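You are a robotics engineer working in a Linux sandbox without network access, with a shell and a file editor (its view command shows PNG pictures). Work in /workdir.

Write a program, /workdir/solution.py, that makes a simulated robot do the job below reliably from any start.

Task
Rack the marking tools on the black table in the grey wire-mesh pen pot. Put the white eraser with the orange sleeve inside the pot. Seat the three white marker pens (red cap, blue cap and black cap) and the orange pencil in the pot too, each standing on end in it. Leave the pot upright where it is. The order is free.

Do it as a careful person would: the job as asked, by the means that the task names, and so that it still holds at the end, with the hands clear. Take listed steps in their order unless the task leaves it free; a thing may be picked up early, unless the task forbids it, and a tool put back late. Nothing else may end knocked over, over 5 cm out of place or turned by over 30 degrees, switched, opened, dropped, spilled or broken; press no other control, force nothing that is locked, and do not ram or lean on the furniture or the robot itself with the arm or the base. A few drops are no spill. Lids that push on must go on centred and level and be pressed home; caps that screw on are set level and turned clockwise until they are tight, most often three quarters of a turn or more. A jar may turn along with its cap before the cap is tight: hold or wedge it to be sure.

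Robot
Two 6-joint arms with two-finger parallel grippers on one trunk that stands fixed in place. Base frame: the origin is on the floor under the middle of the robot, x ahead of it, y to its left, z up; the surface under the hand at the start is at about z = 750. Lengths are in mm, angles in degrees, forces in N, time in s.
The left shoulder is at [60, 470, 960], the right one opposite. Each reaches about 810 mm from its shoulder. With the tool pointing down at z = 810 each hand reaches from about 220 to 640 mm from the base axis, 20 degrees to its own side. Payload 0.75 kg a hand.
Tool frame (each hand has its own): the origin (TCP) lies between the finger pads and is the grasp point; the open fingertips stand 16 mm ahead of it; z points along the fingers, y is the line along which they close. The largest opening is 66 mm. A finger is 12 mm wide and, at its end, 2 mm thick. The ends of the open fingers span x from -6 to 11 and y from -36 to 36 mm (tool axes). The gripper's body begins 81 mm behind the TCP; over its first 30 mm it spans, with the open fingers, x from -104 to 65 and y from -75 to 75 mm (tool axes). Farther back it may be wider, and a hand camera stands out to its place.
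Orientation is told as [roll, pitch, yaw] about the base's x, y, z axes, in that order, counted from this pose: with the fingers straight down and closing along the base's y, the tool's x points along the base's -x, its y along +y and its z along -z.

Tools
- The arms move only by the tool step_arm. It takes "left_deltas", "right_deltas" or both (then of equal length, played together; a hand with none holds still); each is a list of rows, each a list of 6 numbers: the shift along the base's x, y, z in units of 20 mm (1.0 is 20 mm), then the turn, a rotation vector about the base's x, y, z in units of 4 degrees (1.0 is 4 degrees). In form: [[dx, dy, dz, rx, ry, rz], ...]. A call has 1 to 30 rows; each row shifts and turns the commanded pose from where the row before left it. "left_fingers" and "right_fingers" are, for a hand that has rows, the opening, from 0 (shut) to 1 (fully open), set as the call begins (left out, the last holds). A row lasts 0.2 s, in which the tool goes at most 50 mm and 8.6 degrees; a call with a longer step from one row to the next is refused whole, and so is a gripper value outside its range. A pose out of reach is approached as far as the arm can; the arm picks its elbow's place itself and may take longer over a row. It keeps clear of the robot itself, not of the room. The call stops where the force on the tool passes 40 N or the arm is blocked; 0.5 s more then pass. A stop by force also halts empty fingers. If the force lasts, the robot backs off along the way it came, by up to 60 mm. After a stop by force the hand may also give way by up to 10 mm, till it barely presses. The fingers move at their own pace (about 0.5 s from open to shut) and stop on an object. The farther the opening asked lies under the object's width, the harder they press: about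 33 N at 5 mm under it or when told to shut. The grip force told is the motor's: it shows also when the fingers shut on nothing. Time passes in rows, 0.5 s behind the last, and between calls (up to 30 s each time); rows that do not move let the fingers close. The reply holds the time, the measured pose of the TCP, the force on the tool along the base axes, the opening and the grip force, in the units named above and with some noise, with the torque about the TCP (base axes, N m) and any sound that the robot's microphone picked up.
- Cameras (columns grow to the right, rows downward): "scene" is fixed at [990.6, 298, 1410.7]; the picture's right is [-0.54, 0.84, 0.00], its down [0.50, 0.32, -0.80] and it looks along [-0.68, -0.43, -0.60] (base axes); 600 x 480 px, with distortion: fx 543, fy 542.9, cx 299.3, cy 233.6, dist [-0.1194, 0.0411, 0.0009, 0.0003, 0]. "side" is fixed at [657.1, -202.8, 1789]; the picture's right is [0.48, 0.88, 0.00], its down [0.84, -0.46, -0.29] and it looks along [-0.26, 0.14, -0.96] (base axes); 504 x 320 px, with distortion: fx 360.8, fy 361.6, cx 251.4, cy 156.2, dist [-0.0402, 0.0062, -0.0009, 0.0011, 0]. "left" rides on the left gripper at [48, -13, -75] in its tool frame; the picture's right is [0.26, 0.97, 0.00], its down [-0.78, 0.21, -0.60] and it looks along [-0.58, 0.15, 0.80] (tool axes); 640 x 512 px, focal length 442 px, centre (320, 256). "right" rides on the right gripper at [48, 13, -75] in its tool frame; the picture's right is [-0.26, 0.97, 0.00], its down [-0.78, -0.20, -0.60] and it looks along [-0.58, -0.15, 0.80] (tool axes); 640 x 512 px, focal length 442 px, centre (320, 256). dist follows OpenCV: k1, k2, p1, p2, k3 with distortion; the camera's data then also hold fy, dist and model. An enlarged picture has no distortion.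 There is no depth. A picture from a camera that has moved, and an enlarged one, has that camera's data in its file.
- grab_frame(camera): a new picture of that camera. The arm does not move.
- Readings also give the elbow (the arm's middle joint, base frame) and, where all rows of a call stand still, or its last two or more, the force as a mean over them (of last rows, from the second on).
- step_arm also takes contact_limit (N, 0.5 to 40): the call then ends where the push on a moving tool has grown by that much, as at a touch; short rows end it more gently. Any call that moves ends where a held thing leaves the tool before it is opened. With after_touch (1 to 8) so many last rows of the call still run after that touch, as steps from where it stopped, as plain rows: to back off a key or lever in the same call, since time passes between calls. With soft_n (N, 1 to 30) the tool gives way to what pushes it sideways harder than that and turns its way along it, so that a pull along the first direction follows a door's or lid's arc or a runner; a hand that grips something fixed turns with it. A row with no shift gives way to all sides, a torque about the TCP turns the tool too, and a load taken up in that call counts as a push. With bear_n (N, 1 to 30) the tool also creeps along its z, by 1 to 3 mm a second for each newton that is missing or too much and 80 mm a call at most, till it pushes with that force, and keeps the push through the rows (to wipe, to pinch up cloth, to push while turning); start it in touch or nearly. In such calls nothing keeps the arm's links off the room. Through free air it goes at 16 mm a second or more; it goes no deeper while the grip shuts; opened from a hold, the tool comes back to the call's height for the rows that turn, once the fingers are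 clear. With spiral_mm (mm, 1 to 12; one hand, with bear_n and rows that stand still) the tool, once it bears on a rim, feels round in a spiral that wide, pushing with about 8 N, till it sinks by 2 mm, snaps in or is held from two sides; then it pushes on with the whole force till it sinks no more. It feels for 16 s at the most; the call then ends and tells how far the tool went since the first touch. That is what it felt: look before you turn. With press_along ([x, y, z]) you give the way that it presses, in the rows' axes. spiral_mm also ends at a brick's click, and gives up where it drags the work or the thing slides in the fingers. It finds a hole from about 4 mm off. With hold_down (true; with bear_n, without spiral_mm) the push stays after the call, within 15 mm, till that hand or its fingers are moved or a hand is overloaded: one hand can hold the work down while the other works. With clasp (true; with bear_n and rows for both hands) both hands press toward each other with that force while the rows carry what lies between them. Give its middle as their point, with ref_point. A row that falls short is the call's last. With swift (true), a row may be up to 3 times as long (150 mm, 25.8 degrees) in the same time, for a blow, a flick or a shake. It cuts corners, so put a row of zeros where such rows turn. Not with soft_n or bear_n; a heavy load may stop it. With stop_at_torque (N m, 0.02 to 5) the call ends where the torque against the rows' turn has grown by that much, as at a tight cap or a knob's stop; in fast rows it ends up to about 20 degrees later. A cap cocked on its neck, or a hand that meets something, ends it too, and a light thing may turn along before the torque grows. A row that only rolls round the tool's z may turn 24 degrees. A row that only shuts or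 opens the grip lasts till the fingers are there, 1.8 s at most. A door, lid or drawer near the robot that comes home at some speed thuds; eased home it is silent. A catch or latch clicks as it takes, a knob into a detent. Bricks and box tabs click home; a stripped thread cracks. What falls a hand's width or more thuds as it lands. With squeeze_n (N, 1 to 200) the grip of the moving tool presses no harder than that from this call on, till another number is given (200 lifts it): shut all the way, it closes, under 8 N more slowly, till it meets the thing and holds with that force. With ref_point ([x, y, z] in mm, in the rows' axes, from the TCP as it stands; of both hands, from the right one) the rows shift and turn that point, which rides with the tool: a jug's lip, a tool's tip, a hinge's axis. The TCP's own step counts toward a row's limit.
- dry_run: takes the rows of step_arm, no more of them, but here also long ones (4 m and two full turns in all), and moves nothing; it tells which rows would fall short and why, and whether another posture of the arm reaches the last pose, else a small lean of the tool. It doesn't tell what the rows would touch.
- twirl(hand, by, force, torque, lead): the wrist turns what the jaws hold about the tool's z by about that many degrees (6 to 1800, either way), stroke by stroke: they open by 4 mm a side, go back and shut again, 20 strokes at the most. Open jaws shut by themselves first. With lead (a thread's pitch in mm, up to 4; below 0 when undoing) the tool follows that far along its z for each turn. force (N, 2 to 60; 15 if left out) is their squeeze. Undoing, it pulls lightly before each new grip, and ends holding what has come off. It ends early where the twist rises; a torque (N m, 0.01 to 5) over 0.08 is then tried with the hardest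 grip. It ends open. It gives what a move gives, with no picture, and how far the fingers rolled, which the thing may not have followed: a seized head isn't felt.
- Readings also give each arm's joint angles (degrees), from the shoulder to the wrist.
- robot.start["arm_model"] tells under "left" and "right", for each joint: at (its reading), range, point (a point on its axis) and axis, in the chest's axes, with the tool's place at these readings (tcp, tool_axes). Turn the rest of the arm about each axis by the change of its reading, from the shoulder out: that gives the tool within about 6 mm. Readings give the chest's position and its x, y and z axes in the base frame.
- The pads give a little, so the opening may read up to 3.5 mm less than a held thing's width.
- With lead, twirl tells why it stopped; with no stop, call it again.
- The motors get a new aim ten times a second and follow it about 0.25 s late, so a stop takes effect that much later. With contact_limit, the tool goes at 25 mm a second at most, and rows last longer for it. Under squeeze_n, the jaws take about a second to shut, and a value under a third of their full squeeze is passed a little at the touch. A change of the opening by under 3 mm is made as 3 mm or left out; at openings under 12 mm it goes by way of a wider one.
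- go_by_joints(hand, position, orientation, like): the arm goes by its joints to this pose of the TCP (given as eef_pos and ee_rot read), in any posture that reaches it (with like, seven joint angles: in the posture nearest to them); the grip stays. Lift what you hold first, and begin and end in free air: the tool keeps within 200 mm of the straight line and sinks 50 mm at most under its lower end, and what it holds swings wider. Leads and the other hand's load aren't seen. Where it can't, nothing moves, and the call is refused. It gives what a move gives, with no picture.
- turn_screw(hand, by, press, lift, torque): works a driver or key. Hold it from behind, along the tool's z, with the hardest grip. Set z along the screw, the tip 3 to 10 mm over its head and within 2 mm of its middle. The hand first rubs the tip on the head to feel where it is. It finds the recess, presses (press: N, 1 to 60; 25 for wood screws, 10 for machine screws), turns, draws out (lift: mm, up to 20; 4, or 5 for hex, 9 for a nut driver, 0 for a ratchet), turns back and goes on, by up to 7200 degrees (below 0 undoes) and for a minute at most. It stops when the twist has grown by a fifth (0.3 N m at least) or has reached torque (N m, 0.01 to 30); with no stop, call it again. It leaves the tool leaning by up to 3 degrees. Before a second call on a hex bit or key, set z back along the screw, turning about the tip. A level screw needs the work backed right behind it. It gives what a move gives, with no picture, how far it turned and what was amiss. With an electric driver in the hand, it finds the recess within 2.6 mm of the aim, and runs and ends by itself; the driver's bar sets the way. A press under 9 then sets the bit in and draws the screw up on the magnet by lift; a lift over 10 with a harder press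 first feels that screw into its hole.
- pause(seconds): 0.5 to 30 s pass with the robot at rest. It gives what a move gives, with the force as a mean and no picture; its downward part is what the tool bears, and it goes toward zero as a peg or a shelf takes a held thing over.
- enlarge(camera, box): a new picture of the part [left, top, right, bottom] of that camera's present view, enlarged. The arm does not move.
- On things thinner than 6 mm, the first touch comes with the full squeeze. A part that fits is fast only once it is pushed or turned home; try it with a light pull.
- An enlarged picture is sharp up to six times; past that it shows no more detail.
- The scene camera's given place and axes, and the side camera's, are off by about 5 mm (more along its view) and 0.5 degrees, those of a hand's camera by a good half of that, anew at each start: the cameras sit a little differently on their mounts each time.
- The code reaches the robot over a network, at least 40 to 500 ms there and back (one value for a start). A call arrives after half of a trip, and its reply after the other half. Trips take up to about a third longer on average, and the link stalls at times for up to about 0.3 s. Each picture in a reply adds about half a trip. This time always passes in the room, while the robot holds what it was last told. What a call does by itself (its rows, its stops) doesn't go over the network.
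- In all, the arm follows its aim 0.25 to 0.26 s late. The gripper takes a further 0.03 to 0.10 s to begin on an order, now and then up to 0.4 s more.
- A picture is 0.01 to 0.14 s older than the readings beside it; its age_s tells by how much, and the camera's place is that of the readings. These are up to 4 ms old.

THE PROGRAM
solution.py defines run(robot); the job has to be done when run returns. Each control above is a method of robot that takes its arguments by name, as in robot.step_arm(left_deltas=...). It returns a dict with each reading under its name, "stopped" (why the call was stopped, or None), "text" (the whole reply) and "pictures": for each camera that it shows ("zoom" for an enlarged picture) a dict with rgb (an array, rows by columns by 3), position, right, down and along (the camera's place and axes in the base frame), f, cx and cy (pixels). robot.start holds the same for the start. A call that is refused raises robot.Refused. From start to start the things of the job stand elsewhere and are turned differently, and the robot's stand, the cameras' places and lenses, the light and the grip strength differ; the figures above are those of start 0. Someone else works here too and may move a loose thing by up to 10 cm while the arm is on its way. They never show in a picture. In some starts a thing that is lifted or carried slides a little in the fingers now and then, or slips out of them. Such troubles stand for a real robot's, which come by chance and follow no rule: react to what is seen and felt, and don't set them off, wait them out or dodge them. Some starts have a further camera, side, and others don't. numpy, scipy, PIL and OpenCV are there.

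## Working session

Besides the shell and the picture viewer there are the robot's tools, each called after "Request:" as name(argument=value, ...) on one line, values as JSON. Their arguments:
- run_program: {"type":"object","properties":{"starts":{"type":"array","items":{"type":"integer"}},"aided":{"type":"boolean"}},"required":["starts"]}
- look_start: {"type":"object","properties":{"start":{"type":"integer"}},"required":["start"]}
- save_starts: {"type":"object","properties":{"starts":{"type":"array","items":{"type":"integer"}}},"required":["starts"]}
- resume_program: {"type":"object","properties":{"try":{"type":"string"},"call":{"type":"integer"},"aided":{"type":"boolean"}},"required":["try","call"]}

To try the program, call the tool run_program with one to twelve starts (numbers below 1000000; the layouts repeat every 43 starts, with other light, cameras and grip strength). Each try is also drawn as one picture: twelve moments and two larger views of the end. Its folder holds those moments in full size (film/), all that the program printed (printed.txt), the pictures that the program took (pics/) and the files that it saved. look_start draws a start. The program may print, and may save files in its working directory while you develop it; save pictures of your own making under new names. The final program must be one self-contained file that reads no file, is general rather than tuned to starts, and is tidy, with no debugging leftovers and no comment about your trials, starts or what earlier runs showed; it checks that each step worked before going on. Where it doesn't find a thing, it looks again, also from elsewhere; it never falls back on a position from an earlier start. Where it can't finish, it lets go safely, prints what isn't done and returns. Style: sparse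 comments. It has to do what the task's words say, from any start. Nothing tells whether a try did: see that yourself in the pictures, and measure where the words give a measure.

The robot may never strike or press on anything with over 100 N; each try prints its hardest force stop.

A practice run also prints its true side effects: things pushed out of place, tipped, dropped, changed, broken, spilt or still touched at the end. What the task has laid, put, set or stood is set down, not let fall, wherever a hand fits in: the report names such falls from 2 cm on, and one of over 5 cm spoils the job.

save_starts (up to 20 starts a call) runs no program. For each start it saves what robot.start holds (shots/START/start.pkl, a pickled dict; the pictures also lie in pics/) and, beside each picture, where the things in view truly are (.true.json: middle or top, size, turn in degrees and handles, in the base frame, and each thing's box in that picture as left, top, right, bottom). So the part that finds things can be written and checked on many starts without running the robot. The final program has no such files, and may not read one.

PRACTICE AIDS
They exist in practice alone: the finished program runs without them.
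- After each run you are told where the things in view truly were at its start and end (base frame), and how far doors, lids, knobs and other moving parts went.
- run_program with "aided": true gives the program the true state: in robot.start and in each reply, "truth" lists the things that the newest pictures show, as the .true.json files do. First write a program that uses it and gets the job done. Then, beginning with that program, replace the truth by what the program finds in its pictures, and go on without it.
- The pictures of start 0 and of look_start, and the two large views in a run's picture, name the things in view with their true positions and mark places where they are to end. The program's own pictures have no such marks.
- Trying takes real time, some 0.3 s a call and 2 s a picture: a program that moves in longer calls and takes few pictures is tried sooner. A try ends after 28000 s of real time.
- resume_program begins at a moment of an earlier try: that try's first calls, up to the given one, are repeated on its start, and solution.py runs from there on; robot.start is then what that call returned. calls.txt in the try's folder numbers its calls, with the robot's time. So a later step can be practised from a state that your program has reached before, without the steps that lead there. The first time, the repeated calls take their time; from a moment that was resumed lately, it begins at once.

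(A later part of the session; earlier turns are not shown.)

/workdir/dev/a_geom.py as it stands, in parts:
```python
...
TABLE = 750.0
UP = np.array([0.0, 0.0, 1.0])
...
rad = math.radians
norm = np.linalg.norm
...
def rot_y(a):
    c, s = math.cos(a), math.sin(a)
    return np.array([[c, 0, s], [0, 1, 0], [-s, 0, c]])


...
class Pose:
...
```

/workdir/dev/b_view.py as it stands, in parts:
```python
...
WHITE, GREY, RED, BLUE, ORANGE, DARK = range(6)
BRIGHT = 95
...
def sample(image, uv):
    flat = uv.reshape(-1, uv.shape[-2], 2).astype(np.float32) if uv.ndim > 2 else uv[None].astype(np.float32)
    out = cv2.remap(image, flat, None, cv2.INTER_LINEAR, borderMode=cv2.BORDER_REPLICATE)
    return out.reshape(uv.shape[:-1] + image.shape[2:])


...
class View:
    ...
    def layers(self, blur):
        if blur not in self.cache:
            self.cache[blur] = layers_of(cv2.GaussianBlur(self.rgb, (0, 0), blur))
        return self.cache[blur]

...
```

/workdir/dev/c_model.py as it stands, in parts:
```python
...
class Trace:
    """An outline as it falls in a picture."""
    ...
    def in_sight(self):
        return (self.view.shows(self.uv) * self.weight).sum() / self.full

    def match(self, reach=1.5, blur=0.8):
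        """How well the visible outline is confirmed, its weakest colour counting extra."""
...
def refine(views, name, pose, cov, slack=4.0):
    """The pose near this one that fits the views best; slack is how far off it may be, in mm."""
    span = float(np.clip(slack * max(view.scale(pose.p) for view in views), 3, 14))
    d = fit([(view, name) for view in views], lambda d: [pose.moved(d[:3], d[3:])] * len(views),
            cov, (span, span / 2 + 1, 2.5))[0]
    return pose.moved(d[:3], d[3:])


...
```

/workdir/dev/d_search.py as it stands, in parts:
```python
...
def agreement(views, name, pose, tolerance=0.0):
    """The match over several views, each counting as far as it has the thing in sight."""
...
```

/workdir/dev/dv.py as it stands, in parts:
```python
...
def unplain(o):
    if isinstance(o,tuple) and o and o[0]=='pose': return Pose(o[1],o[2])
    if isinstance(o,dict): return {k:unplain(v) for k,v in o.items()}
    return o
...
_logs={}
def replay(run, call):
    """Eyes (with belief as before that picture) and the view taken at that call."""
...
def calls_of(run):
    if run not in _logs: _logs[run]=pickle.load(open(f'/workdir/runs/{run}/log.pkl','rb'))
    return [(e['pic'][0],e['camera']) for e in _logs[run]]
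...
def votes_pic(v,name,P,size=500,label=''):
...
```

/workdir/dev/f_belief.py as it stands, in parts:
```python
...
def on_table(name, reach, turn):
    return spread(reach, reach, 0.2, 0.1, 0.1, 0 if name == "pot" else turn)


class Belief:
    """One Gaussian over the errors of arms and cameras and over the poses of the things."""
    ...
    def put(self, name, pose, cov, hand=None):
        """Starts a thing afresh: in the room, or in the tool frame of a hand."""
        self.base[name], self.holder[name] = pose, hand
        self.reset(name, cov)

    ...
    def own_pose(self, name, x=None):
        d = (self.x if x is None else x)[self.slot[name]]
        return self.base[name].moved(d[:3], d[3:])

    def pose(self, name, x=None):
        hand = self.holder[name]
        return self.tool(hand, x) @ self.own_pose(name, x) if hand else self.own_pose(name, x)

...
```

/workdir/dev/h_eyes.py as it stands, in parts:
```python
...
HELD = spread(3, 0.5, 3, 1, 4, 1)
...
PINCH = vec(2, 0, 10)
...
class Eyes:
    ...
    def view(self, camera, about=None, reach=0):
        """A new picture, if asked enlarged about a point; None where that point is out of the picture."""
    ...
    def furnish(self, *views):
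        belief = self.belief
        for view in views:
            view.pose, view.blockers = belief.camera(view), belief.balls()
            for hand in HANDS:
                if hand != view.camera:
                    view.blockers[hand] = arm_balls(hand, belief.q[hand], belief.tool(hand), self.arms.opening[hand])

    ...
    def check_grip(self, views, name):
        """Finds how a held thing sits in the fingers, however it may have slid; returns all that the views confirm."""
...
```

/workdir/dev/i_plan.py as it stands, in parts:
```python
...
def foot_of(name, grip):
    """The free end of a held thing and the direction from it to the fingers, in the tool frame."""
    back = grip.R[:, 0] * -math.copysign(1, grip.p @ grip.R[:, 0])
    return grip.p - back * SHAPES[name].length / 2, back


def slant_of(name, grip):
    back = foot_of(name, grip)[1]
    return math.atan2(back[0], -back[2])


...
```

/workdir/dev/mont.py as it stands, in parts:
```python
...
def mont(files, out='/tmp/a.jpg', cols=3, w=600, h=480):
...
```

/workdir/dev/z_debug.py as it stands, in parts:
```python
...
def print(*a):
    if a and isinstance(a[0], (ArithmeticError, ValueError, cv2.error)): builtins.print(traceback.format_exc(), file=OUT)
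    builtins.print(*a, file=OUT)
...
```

View /tmp/b.jpg

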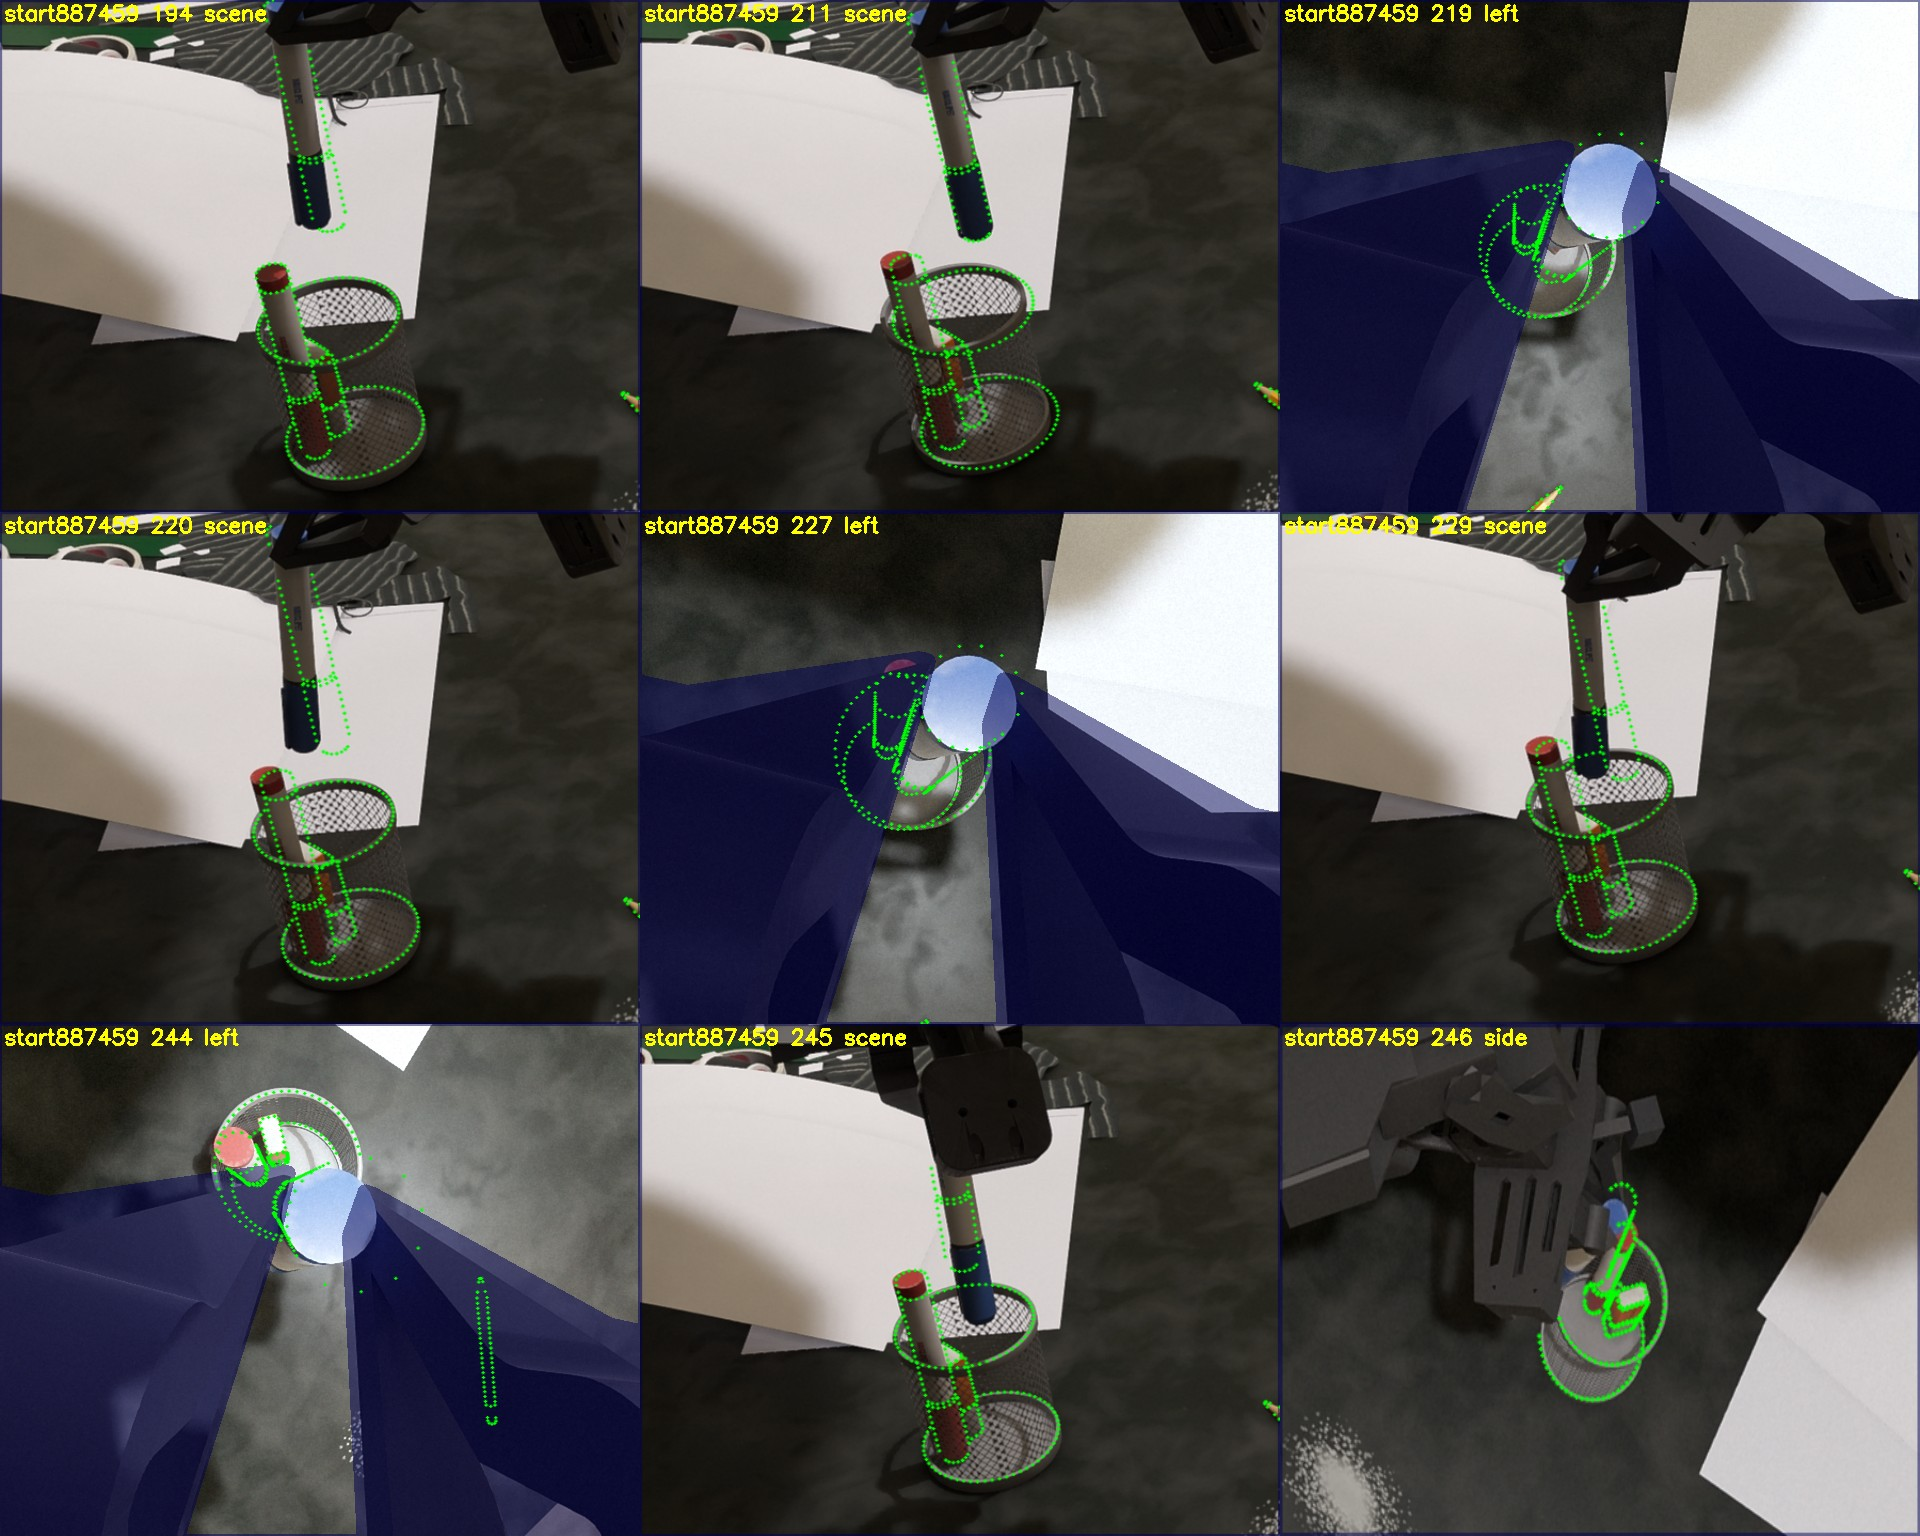

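View /tmp/a.jpg

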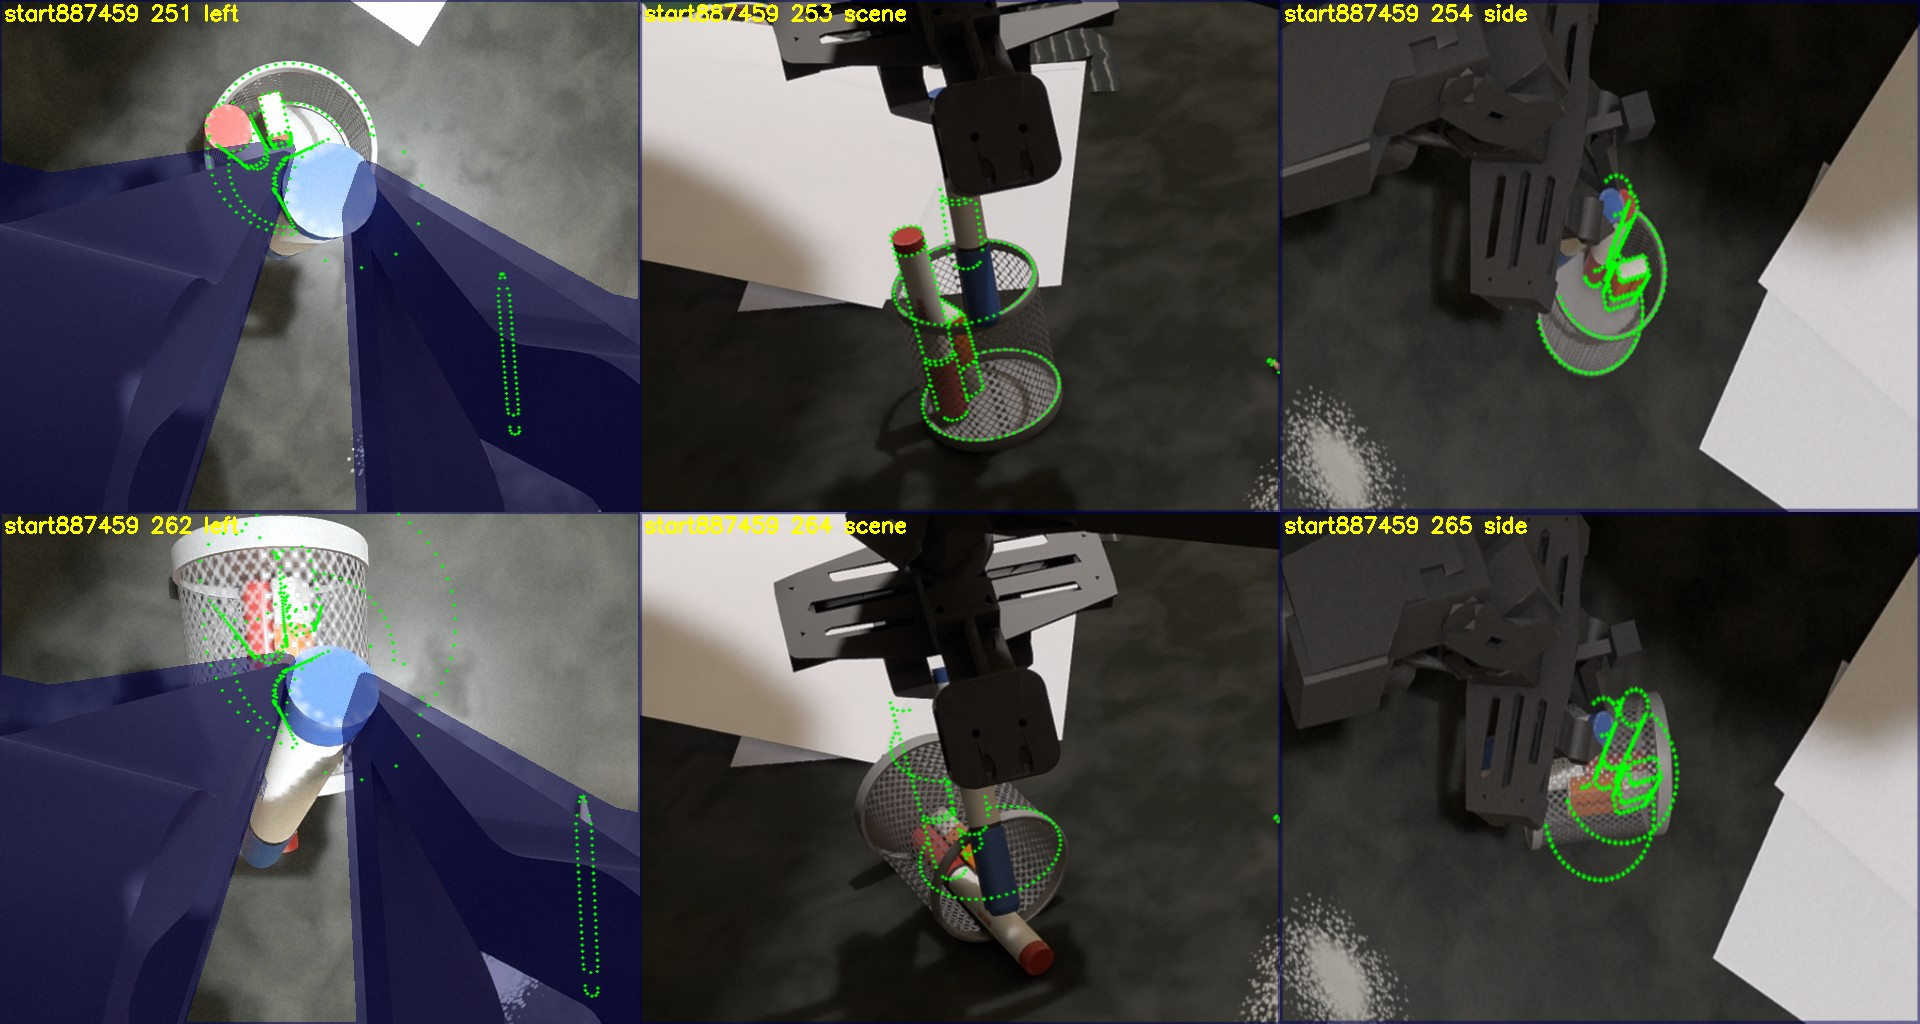

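```bash
cd /workdir/dev && cat load.py; cat t55.py; echo ------; cat t57.py; du -sh ../runs; df -h /workdir | tail -1; ls -d ../runs/02[0-9]_* | wc -l; ls ../runs/02*/log.pkl | wc -l
```

```text
import glob as _g
for _f in sorted(_g.glob('/workdir/dev/[a-k]_*.py'))+['/workdir/dev/dv.py']: exec(compile(open(_f).read(),_f,'exec'))
cv2.setNumThreads(1)
exec(open('load.py').read())
rows=pickle.load(open('/tmp/grips.pkl','rb'))
big=[r for r in rows if (r[6]>7 or r[7]>6) and r[3]>.15]
P0=pursue
FULL={'era':'eraser','pen':'pencil','red':'red marker','blu':'blue marker','bla':'black marker'}
def ev(v,n,P):
    t=Trace(v,n,P); votes,seen=t.votes(); return (votes*seen).sum()/10
def pursue(views,n,g,cov,allowed=lambda p:True):
    first=refine(views,n,g[0],cov); s,p=P0(views,n,g,cov,allowed)
    f=lambda P:'%.2f '%agreement(views,n,P)+' '.join('%5.2f/%.1f/%4.1f'%(Trace(v,n,P).match(),Trace(v,n,P).in_sight(),ev(v,n,P)) for v in views)+' cam%s'%P.inv()(views[0].pose.p).round()
    T=min((t for t in views[0].truth if t['name']=={'eraser':'eraser','pencil':'orange pencil'}.get(n,'marker pen')),key=lambda t:norm(g[0].p-t['centre']),default=None)
    err=lambda P: norm(P.p-T['centre']) if T else -1
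    print('%s e%2.0f->%2.0f mv%2.0f %2.0fd | %s | %s'%(label,err(first),err(p),norm(p.p-first.p),math.degrees(norm(turn_between(p.R[:,0],first.R[:,0]))),f(first),f(p)),flush=True); return s,p
seen={}
for r in big:
    if r[2]!=sys.argv[1]: continue
    run,c=r[:2]; seen[run]=seen.get(run,0)+1
    if seen[run]>6: continue
    cs=dict(calls_of(run)); E,v=replay(run,c); vs=[v]
    for k in (1,2):
        if cs.get(c+k) in ('scene','side'): vs.append(replay(run,c+k)[1])
        else: break
    label='%s %-10s %3d %s'%('R' if r[4]<r[5] else 'W',run[:4]+run[9:],c,r[2])
    E.observe=lambda v:set()
    E.check_grip(vs,FULL[r[2]])
------
exec(open('load.py').read())
import re
FULL={'era':'eraser','pen':'pencil','red':'red marker','blu':'blue marker','bla':'black marker'}
cases=[]
for f in sorted(glob.glob('/workdir/runs/02[3567]_start*/dbg.txt')):
    run=f.split('/')[-2]
    if run=='023_start228257': continue
    L=open(f).read().split('\n'); cur=None; done=set()
    for i,l in enumerate(L):
        if l.startswith('====='): cur=l[6:9]
        a=re.match(r'\[(\d+)\] pursue n=1 score ([-\d.]+) (\w+)\[',l); b=i+1<len(L) and re.match(r'\[(\d+)\] pursue n=(\d+) score ([-\d.]+) (\w+)\[.* moved \[([^\]]*)\] (\d+)deg',L[i+1])
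        if a and b and int(b[2])>500 and a[3]==b[4]!=cur and float(b[3])>.25 and np.linalg.norm(np.array(b[5].split(),float))>6: cases.append((run,int(a[1]),a[3]))
print(len(cases),file=sys.stderr)
P0=pursue; got=[]
def pursue(*a,**k):
    r=P0(*a,**k); got.append(r); return r
for run,c,n in cases[int(sys.argv[1])::2]:
    cs=dict(calls_of(run)); E,v=replay(run,c); vs=[v]; name=FULL[n]
    if name not in E.racked: continue
    for k in (1,2):
        if cs.get(c+k) in ('scene','side'): vs.append(replay(run,c+k)[1])
        else: break
    E.see_pot(vs); got.clear(); prior=E.belief.pose(name); E.check_racked(vs,name,True)
    (s0,p0),(s1,p1)=got
    tr=[t for w in vs for t in w.truth]
    tp=[t for t in tr if t['name']=='pen pot']; T=[t for t in tr if t['name']=={'eraser':'eraser','pencil':'orange pencil'}.get(name,'marker pen')]
    if not tp or not T: continue
    off=E.belief.pose('pot').p+49*UP-tp[0]['centre']; T=min(T,key=lambda t:norm(prior.p-off-t['centre']))
    e=lambda P: norm(P.p-off-T['centre'])
    leap=norm(p1.p-p0.p)/25+norm(turn_between(p1.R[:,0],p0.R[:,0]))/rad(12)
    print('%s %-10s %3d %s e %2.0f/%2.0f -> %2.0f  s %.2f -> %.2f gain %.2f need %.2f'%('R' if e(p1)<e(p0)-2 else 'W' if e(p1)>e(p0)+2 else '=',run[:4]+run[9:],c,n,e(prior),e(p0),e(p1),s0,s1,support(vs,name,p1)-support(vs,name,p0),min(leap,1.6)),flush=True)
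9.8G	../runs
/dev/vda        252G   12G   70G  15% /
98
97
```

```bash
cd /workdir/dev && cat > t59.py <<'EOF'
exec(open('load.py').read())
ims=[]
for a in sys.argv[2:]:
    run,c=a.split(':'); E,v=replay(run,int(c)); n=sys.argv[1]
    P=refine([v],n,E.belief.pose(n),on_table(n,2,0)) if n=='pot' else E.belief.pose(n)
    ims.append(votes_pic(v,n,P,600,f'{run[9:]} {c}'))
mont(ims,w=600,h=600)
EOF
python3 t59.py pot 029_start887459:185 029_start887459:145 029_start887459:245 029_start887459:189 029_start887459:121 029_start887459:126
```

```text
(no output)
```

View /tmp/a.jpg

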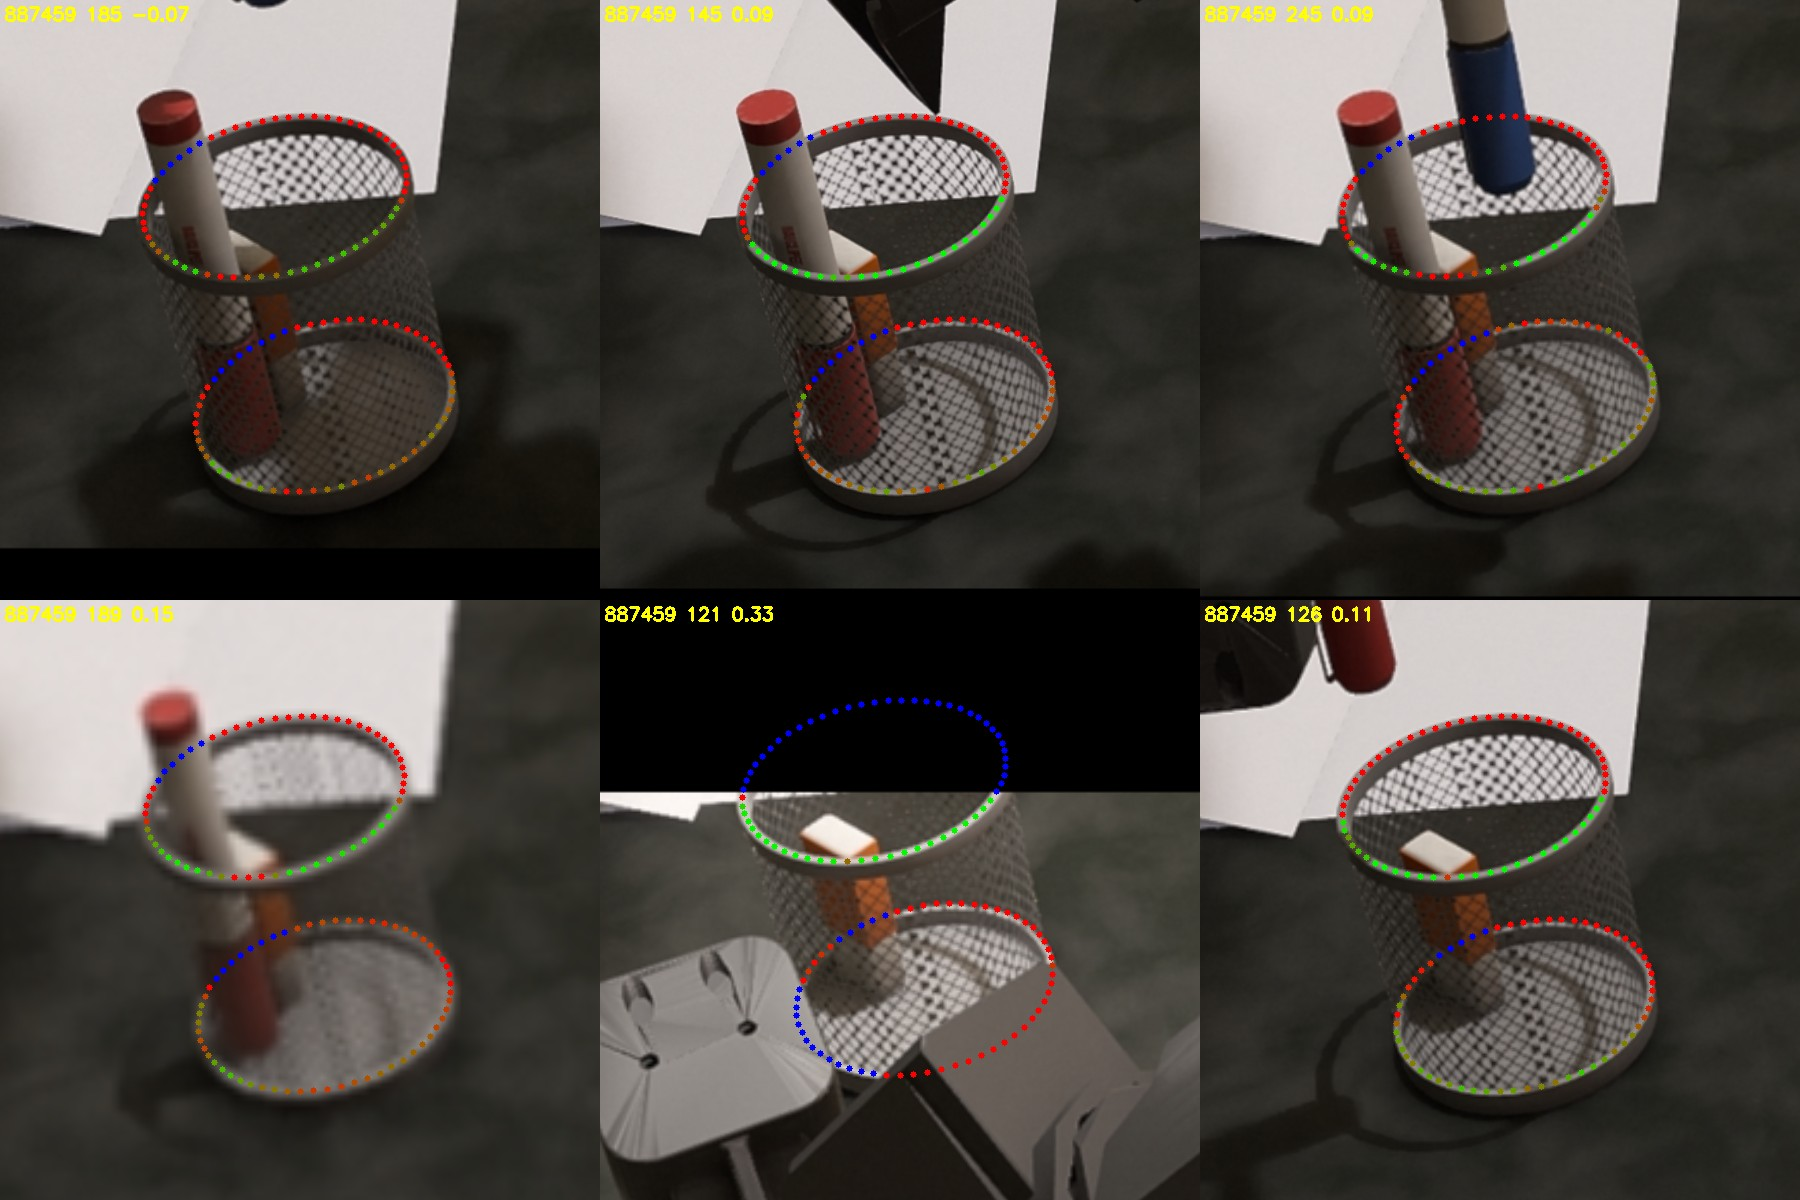

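```bash
cd /workdir/dev && cat > t60.py <<'EOF'
# list of recorded inspections with a reference grip that truth confirms
exec(open('load.py').read())
rows=[]
for f in sorted(glob.glob('/workdir/runs/02[2-9]_start*/log.pkl')):
    run=f.split('/')[-2]; L=pickle.load(open(f,'rb'))
    for i,e in enumerate(L[:-4]):
        h=e['camera']; b=e['belief']
        n=[k for k,v in b['holder'].items() if v==h]
        if not n or L[i+1]['camera']!='scene' or L[i+1]['pic'][0]!=e['pic'][0]+1: continue
        n=n[0]; cs=[e['pic'][0],L[i+1]['pic'][0]]; j=i+2
        if L[j]['camera']=='side' and L[j]['pic'][0]==cs[1]+1: cs.append(cs[1]+1); j+=1
        if L[j]['belief']['holder'].get(n)!=h: continue
        B=Belief()
        for k,v in unplain(L[j]['belief']).items(): setattr(B,k,v)
        ref=B.own_pose(n); B.q=b['q']; P=B.pose(n); pot=B.pose('pot').p
        tr=[t for k in range(i,j) for t in L[k]['truth']]
        tp=[t for k in range(0,j) for t in L[k]['truth'] if t['name']=='pen pot']
        T=[t for t in tr if t['name']=={'eraser':'eraser','pencil':'orange pencil'}.get(n,'marker pen')]
        err=min(norm(P.p-(pot+49*UP-tp[-1]['centre'])-t['centre']) for t in T) if T and tp else -1
        pic=L[i+1]['pic'][2]
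        rows.append(dict(run=run,calls=cs,name=n,ref=(ref.p,ref.R),err=err,over=norm((P.p-pot)[:2])<100,z=P.p[2]))
pickle.dump(rows,open('/tmp/insp.pkl','wb'))
e=np.array([r['err'] for r in rows]); print(len(rows),(e<0).sum(),np.percentile(e[e>=0],[50,90,97,99]))
import collections; print(collections.Counter((r['name'],bool(r['over']),len(r['calls'])) for r in rows))
print([(r['run'],r['calls'][0],r['name'][:3],round(r['err'])) for r in rows if r['err']>6 and r['over']])
EOF
time python3 t60.py
```

```text
1185 225 [ 1.7  3.6  8.5 22.2]
Counter({('eraser', False, 2): 146, ('pencil', True, 2): 108, ('blue marker', True, 2): 94, ('red marker', True, 2): 92, ('blue marker', False, 2): 67, ('black marker', True, 2): 65, ('black marker', False, 2): 63, ('eraser', False, 3): 57, ('red marker', False, 2): 54, ('pencil', False, 2): 53, ('eraser', True, 2): 50, ('pencil', True, 3): 50, ('blue marker', True, 3): 49, ('black marker', True, 3): 48, ('pencil', False, 3): 35, ('black marker', False, 3): 34, ('red marker', True, 3): 32, ('blue marker', False, 3): 32, ('red marker', False, 3): 31, ('eraser', True, 3): 25})
[('023_start168357', 300, 'pen', 31), ('023_start168357', 306, 'pen', 32), ('023_start168357', 316, 'pen', 26), ('023_start168357', 319, 'pen', 9), ('023_start168357', 322, 'pen', 8), ('023_start168357', 332, 'pen', 32), ('023_start168357', 338, 'pen', 8), ('023_start228257', 740, 'blu', 38), ('023_start814651', 288, 'pen', 12), ('023_start814651', 293, 'pen', 12), ('023_start814651', 296, 'pen', 11), ('023_start814651', 301, 'pen', 12), ('025_start915785', 315, 'pen', 8), ('025_start915785', 321, 'pen', 10), ('026_start191493', 323, 'pen', 10), ('026_start209550', 256, 'pen', 7), ('026_start23618', 243, 'pen', 8)]
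real	0m1.312s
user	0m1.214s
sys	0m0.240s
```

```bash
cd /workdir/dev && cat > t61.py <<'EOF'
# t61.py variant part : recovery of artificial slides
exec(open('load.py').read())
variant,part=sys.argv[1],int(sys.argv[2])
if os.path.exists(f'v_{variant}.py'): exec(open(f'v_{variant}.py').read())
rows=pickle.load(open('/tmp/insp.pkl','rb'))
rows=[r for r in rows if r['over'] and r['run']!='029_start887459' and r['err']<3.5 and (r['err']>=0 or r['run']>'029')]
if not os.path.exists('/tmp/paper.pkl'):
    out=[]
    for r in rows:
        E,v=replay(r['run'],r['calls'][1]); B=E.belief; B.put(r['name'],Pose(*r['ref']),HELD,B.holder[r['name']]); t=Trace(v,r['name'],B.pose(r['name']))
        out.append(np.mean((sample(v.layers(.8)[WHITE],t.uv+5*t.normal)>BRIGHT)[t.weight>0]) if t.weight.any() else 0)
        _logs.clear()
    pickle.dump(out,open('/tmp/paper.pkl','wb')); print(len(out),np.percentile(out,[25,50,75,90])); sys.exit()
paper=pickle.load(open('/tmp/paper.pkl','rb')); res=[]
pick=[i for i,r in enumerate(rows) if paper[i]>.35 or i%3==0]
for i in pick[part::2]:
    r=rows[i]; rng=np.random.default_rng(i); n=r['name']; ref=Pose(*r['ref'])
    E,v=replay(r['run'],r['calls'][0]); vs=[v]+[replay(r['run'],c)[1] for c in r['calls'][1:]]; B=E.belief; h=B.holder[n]
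    a=rad(rng.uniform(3,18))*rng.choice([-1,1]) if i%4 else 0; s=rng.uniform(-6,6) if i%4 else 0
    B.put(n,Pose(PINCH,rot_y(a))@Pose(-PINCH)@ref@Pose((s,0,0)),HELD/9,h)
    seen=E.check_grip(vs,n); g=B.own_pose(n); E.furnish(*vs)
    e=foot_of(n,g)[0]-foot_of(n,ref)[0]; back=foot_of(n,ref)[1]
    res.append(dict(i=i,run=r['run'],c=r['calls'][0],name=n,paper=paper[i],a=math.degrees(a),across=norm(e-back*(e@back)),along=abs(e@back),score=agreement(vs,n,B.pose(n)),seen=n in seen,pot='pot' in seen,
        potm=[Trace(w,'pot',B.pose('pot')).match() for w in vs],m=[Trace(w,n,B.pose(n)).match() for w in vs],sight=[Trace(w,n,B.pose(n)).in_sight() for w in vs]))
    if len(_logs)>3: _logs.clear()
pickle.dump(res,open(f'/tmp/res_{variant}_{part}.pkl','wb'))
EOF
cat > t62.py <<'EOF'
import pickle,sys,numpy as np
for variant in sys.argv[1:]:
    R=sum((pickle.load(open(f'/tmp/res_{variant}_{p}.pkl','rb')) for p in (0,1)),[])
    for label,sel in (('paper',lambda r:r['paper']>.35),('plain',lambda r:r['paper']<=.35)):
        for kind in ('marker','pencil','eraser'):
            S=[r for r in R if sel(r) and kind in r['name']]
            if not S: continue
            ac=np.array([r['across'] for r in S]); al=np.array([r['along'] for r in S]); sc=np.array([r['score'] for r in S]); good=ac<4
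            print(f'{variant:6} {label} {kind} n={len(S):3} across>4:{(ac>4).sum():3} >8:{(ac>8).sum():3} along>5:{(al>5).sum():3} med {np.median(ac):.1f} score good p5/50 {np.percentile(sc[good],5):.2f}/{np.median(sc[good]):.2f} bad {np.sort(sc[~good]).round(2)[-6:]} pot unseen {sum(not r["pot"] for r in S)} potm {np.median([r["potm"][1] for r in S]):.2f}')
EOF
rm -f /tmp/paper.pkl; time python3 t61.py v0 0; time (python3 t61.py v0 0 & python3 t61.py v0 1; wait); python3 t62.py v0
```

```text
519 [0.  0.1 0.2 0.3]
v0     paper marker n= 26 across>4:  1 >8:  1 along>5:  0 med 0.0 score good p5/50 0.37/0.52 bad [0.02] pot unseen 0 potm 0.53
v0     paper pencil n= 14 across>4:  2 >8:  2 along>5:  0 med 0.4 score good p5/50 0.45/0.63 bad [0.03 0.63] pot unseen 1 potm 0.62
v0     paper eraser n= 12 across>4:  0 >8:  0 along>5:  0 med 0.0 score good p5/50 0.40/0.61 bad [] pot unseen 0 potm 0.42
v0     plain marker n=103 across>4:  2 >8:  2 along>5:  1 med 0.0 score good p5/50 0.35/0.58 bad [-0.04  0.  ] pot unseen 2 potm 0.53
v0     plain pencil n= 39 across>4:  3 >8:  3 along>5:  0 med 0.1 score good p5/50 0.45/0.73 bad [0.13 0.54 0.6 ] pot unseen 0 potm 0.61
v0     plain eraser n= 16 across>4:  0 >8:  0 along>5:  0 med 0.0 score good p5/50 0.54/0.62 bad [] pot unseen 0 potm 0.41
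real	0m12.743s
user	0m11.996s
sys	0m0.835s

real	1m17.871s
user	2m29.918s
sys	0m0.816s
```

```bash
cd /workdir/dev && cat > t63.py <<'EOF'
import pickle,sys,numpy as np
np.set_printoptions(precision=2,suppress=True)
R=sum((pickle.load(open(f'/tmp/res_{sys.argv[1]}_{p}.pkl','rb')) for p in (0,1)),[])
for r in R:
    if r['across']>4 or r['along']>5 or r['score']<.33: print(r['i'],r['run'],r['c'],r['name'][:3],'a%.0f across %.0f along %.0f score %.2f seen %d'%(r['a'],r['across'],r['along'],r['score'],r['seen']),np.array(r['m']),np.array(r['sight']))
EOF
python3 t63.py v0
```

```text
69 023_start228257 834 blu a12 across 26 along 1 score -0.04 seen 0 [-0.05  0.01] [0.53 0.06]
117 023_start910596 302 pen a-16 across 24 along 2 score 0.54 seen 1 [0.22 0.62] [0.16 0.98]
155 025_start228257 232 blu a8 across 16 along 3 score 0.02 seen 0 [0.02 0.  ] [0.55 0.  ]
399 028_start532958 239 pen a-13 across 27 along 1 score 0.13 seen 0 [0.13 0.13] [0.36 0.08]
405 028_start831932 271 pen a-16 across 18 along 0 score 0.60 seen 1 [0.08 0.72] [0.15 0.98]
17 023_start168357 329 pen a-16 across 15 along 1 score 0.63 seen 1 [0.07 0.76] [0.15 0.89]
48 023_start228257 672 blu a0 across 0 along 0 score 0.26 seen 0 [0.26 0.  ] [0.58 0.  ]
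78 023_start259550 135 red a-9 across 20 along 1 score 0.00 seen 0 [0. 0.] [0.52 0.  ]
147 025_start175571 245 bla a-18 across 1 along 10 score 0.31 seen 0 [0.31 0.  ] [0.6 0. ]
153 025_start228257 162 red a17 across 0 along 0 score 0.30 seen 0 [0.21 0.52] [0.86 0.25]
287 027_start121651 193 blu a16 across 0 along 0 score 0.29 seen 1 [0.18 0.41] [0.58 0.54]
441 028_start986307 257 pen a-6 across 12 along 1 score 0.03 seen 0 [ 0.16 -0.03] [0.11 0.23]
```

```bash
cd /workdir/dev && cat > t64.py <<'EOF'
exec(open('load.py').read())
rows=pickle.load(open('/tmp/insp.pkl','rb')); out={}
for r in rows:
    if not r['over'] or r['err']>4 or r['run']=='029_start887459': continue
    calls_of(r['run']); e=[e for e in _logs[r['run']] if e['pic'][0]==r['calls'][0]][0]; B=Belief()
    for k,v in unplain(e['belief']).items(): setattr(B,k,v)
    n=r['name']; a,b=B.own_pose(n),Pose(*r['ref'])
    da=math.degrees(slant_of(n,b)-slant_of(n,a)); ds=norm(foot_of(n,b)[0]-PINCH)-norm(foot_of(n,a)[0]-PINCH)
    out.setdefault(n[-6:],[]).append((da,ds,math.degrees(slant_of(n,b))))
    if len(_logs)>3: _logs.clear()
for k,v in out.items():
    v=np.array(v); big=v[(abs(v[:,0])>3)|(abs(v[:,1])>3)]; print(k,len(v),len(big),'slant',np.percentile(v[:,2],[5,25,50,75,95])); print([(round(a),round(s)) for a,s,_ in big])
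EOF
python3 t64.py
```

```text
marker 342 20 slant [41.9 49.1 50.  58.7 67.6]
[(-4, -1), (35, 5), (1, 3), (-3, 1), (0, 4), (-8, 1), (-8, -3), (-5, -2), (0, 3), (-3, 0), (-3, 1), (-5, 0), (-5, 0), (3, 0), (0, 4), (-4, -1), (-3, 0), (9, 15), (-8, -12), (-3, 0)]
eraser 73 2 slant [-31.3 -22.6  -9.4  -7.7  14.7]
[(-1, 3), (0, 4)]
pencil 121 14 slant [42.8 49.  50.  57.2 66.2]
[(0, -3), (-19, -20), (-6, -5), (-24, -21), (0, -5), (0, 3), (-1, 5), (-1, -3), (0, -3), (2, -7), (0, 3), (-5, 2), (0, 4), (-4, 1)]
```

```bash
cd /workdir/dev && cat > v_a1.py <<'EOF'
CAMS=globals().get('CAMS',('scene','side'))
_init=Trace.__init__
def init(self,view,name,pose):
    _init(self,view,name,pose); self.raised=view.camera in CAMS and pose.p[2]>TABLE+35; self.fixed=view.camera in CAMS
Trace.__init__=init
def contrast(self, uv, reach, blur):
    stack = self.view.layers(blur)
    out = np.zeros(uv.shape[:2], np.float32)
    for layer in np.unique(self.layer):
        k = self.layer == layer
        ridge = self.ridge[k].max() > 0
        step = (self.normal[k] * (np.maximum(0.5 * self.ridge[k] + 0.8 * reach, 1.5)[:, None]
                                  if ridge else reach))[:, None]
        inner, outer = sample(stack[layer], uv[k] - step), sample(stack[layer], uv[k] + step)
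        level = sample(stack[GREY], uv[k])
        if ridge:
            own = (level - 0.35 * (inner + outer) - 0.3 * np.maximum(inner, outer)) / (0.2 * level + 10)
        else:
            own = (inner - outer) / (0.25 * level + (8 if layer == DARK else 14))
        if ridge and self.fixed or self.raised:
            ground = np.minimum(*(sample(stack[WHITE], uv[k] + far * step) for far in (1, 2.5)))
            shade = (ground - sample(stack[WHITE], uv[k] - step * (not ridge))) / (0.25 * level + 14)
            own = np.where(ground > BRIGHT, np.maximum(own, shade), own)
        out[k] = own
    return out
Trace.contrast=contrast
EOF
(echo "CAMS=('scene','side','left','right')"; cat v_a1.py) > v_a2.py
for v in a1 a2; do (python3 t61.py $v 0 & python3 t61.py $v 1; wait); done; python3 t62.py v0 a1 a2; python3 t63.py a1; echo; python3 t63.py a2
```

```text
v0     paper marker n= 26 across>4:  1 >8:  1 along>5:  0 med 0.0 score good p5/50 0.37/0.52 bad [0.02] pot unseen 0 potm 0.53
v0     paper pencil n= 14 across>4:  2 >8:  2 along>5:  0 med 0.4 score good p5/50 0.45/0.63 bad [0.03 0.63] pot unseen 1 potm 0.62
v0     paper eraser n= 12 across>4:  0 >8:  0 along>5:  0 med 0.0 score good p5/50 0.40/0.61 bad [] pot unseen 0 potm 0.42
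v0     plain marker n=103 across>4:  2 >8:  2 along>5:  1 med 0.0 score good p5/50 0.35/0.58 bad [-0.04  0.  ] pot unseen 2 potm 0.53
v0     plain pencil n= 39 across>4:  3 >8:  3 along>5:  0 med 0.1 score good p5/50 0.45/0.73 bad [0.13 0.54 0.6 ] pot unseen 0 potm 0.61
v0     plain eraser n= 16 across>4:  0 >8:  0 along>5:  0 med 0.0 score good p5/50 0.54/0.62 bad [] pot unseen 0 potm 0.41
a1     paper marker n= 26 across>4:  1 >8:  1 along>5:  0 med 0.1 score good p5/50 0.38/0.55 bad [0.02] pot unseen 0 potm 0.54
a1     paper pencil n= 14 across>4:  2 >8:  2 along>5:  0 med 1.4 score good p5/50 0.52/0.70 bad [0.08 0.63] pot unseen 1 potm 0.63
a1     paper eraser n= 12 across>4:  0 >8:  0 along>5:  0 med 0.1 score good p5/50 0.40/0.65 bad [] pot unseen 0 potm 0.46
a1     plain marker n=103 across>4:  5 >8:  4 along>5:  3 med 0.0 score good p5/50 0.38/0.60 bad [-0.04 -0.03  0.    0.31  0.38] pot unseen 2 potm 0.54
a1     plain pencil n= 39 across>4:  3 >8:  3 along>5:  3 med 0.2 score good p5/50 0.48/0.75 bad [0.13 0.61 0.68] pot unseen 0 potm 0.61
a1     plain eraser n= 16 across>4:  0 >8:  0 along>5:  0 med 0.1 score good p5/50 0.55/0.67 bad [] pot unseen 0 potm 0.43
a2     paper marker n= 26 across>4:  0 >8:  0 along>5:  0 med 0.4 score good p5/50 0.48/0.62 bad [] pot unseen 0 potm 0.54
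a2     paper pencil n= 14 across>4:  2 >8:  2 along>5:  0 med 1.2 score good p5/50 0.56/0.72 bad [0.08 0.64] pot unseen 1 potm 0.63
a2     paper eraser n= 12 across>4:  0 >8:  0 along>5:  0 med 0.5 score good p5/50 0.59/0.66 bad [] pot unseen 0 potm 0.46
a2     plain marker n=103 across>4:  3 >8:  3 along>5:  2 med 0.3 score good p5/50 0.43/0.66 bad [-0.04  0.16  0.43] pot unseen 2 potm 0.54
a2     plain pencil n= 39 across>4:  4 >8:  3 along>5:  2 med 0.2 score good p5/50 0.51/0.76 bad [0.22 0.56 0.61 0.68] pot unseen 0 potm 0.61
a2     plain eraser n= 16 across>4:  0 >8:  0 along>5:  0 med 0.3 score good p5/50 0.56/0.67 bad [] pot unseen 0 potm 0.43
69 023_start228257 834 blu a12 across 26 along 1 score -0.04 seen 0 [-0.05  0.01] [0.53 0.06]
105 023_start767701 277 pen a13 across 0 along 13 score 0.80 seen 1 [0.78 0.81] [0.38 0.97]
117 023_start910596 302 pen a-16 across 22 along 1 score 0.61 seen 1 [0.23 0.71] [0.16 0.98]
155 025_start228257 232 blu a8 across 16 along 3 score 0.02 seen 0 [0.02 0.  ] [0.55 0.  ]
345 027_start694235 270 pen a-13 across 1 along 5 score 0.54 seen 1 [-0.09  0.69] [0.15 0.97]
399 028_start532958 239 pen a-13 across 27 along 1 score 0.13 seen 0 [0.13 0.13] [0.36 0.08]
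405 028_start831932 271 pen a-16 across 16 along 1 score 0.68 seen 1 [-0.03  0.81] [0.11 0.98]
462 029_start237557 293 bla a-16 across 6 along 8 score 0.31 seen 1 [-0.03  0.67  0.25] [0.53 0.98 0.6 ]
17 023_start168357 329 pen a-16 across 19 along 4 score 0.63 seen 1 [0.02 0.8 ] [0.16 0.89]
48 023_start228257 672 blu a0 across 0 along 0 score 0.26 seen 0 [0.26 0.  ] [0.58 0.  ]
78 023_start259550 135 red a-9 across 20 along 1 score 0.00 seen 0 [0. 0.] [0.52 0.  ]
123 023_start990181 193 blu a13 across 12 along 8 score 0.38 seen 1 [-0.02  0.7 ] [0.48 1.  ]
147 025_start175571 245 bla a-18 across 1 along 10 score 0.31 seen 0 [0.31 0.  ] [0.6 0. ]
153 025_start228257 162 red a17 across 37 along 2 score -0.03 seen 0 [-0.03  0.  ] [0.59 0.  ]
441 028_start986307 257 pen a-6 across 12 along 1 score 0.08 seen 0 [0.16 0.03] [0.11 0.23]
465 029_start237557 380 pen a-16 across 0 along 17 score 0.54 seen 1 [0.44 0.77 0.35] [0.3  1.   0.93]

57 023_start228257 737 blu a13 across 75 along 37 score 0.16 seen 1 [0.17 0.  ] [0.75 0.02]
69 023_start228257 834 blu a12 across 26 along 1 score -0.04 seen 0 [-0.05  0.01] [0.53 0.06]
117 023_start910596 302 pen a-16 across 22 along 1 score 0.61 seen 1 [0.23 0.71] [0.16 0.98]
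177 025_start648445 300 pen a-10 across 1 along 8 score 0.80 seen 1 [0.68 0.89] [0.48 0.89]
399 028_start532958 239 pen a-13 across 24 along 0 score 0.22 seen 0 [0.23 0.17] [0.34 0.07]
405 028_start831932 271 pen a-16 across 16 along 1 score 0.68 seen 1 [-0.03  0.81] [0.11 0.98]
17 023_start168357 329 pen a-16 across 19 along 3 score 0.64 seen 1 [0.03 0.8 ] [0.16 0.89]
21 023_start191920 232 pen a-15 across 6 along 2 score 0.56 seen 1 [0.22 0.81] [0.43 0.85]
48 023_start228257 672 blu a0 across 64 along 41 score 0.43 seen 1 [0.51 0.05] [0.43 0.1 ]
441 028_start986307 257 pen a-6 across 12 along 1 score 0.08 seen 0 [0.16 0.03] [0.11 0.23]
465 029_start237557 380 pen a-16 across 0 along 17 score 0.57 seen 1 [0.58 0.77 0.35] [0.3  1.   0.93]
```

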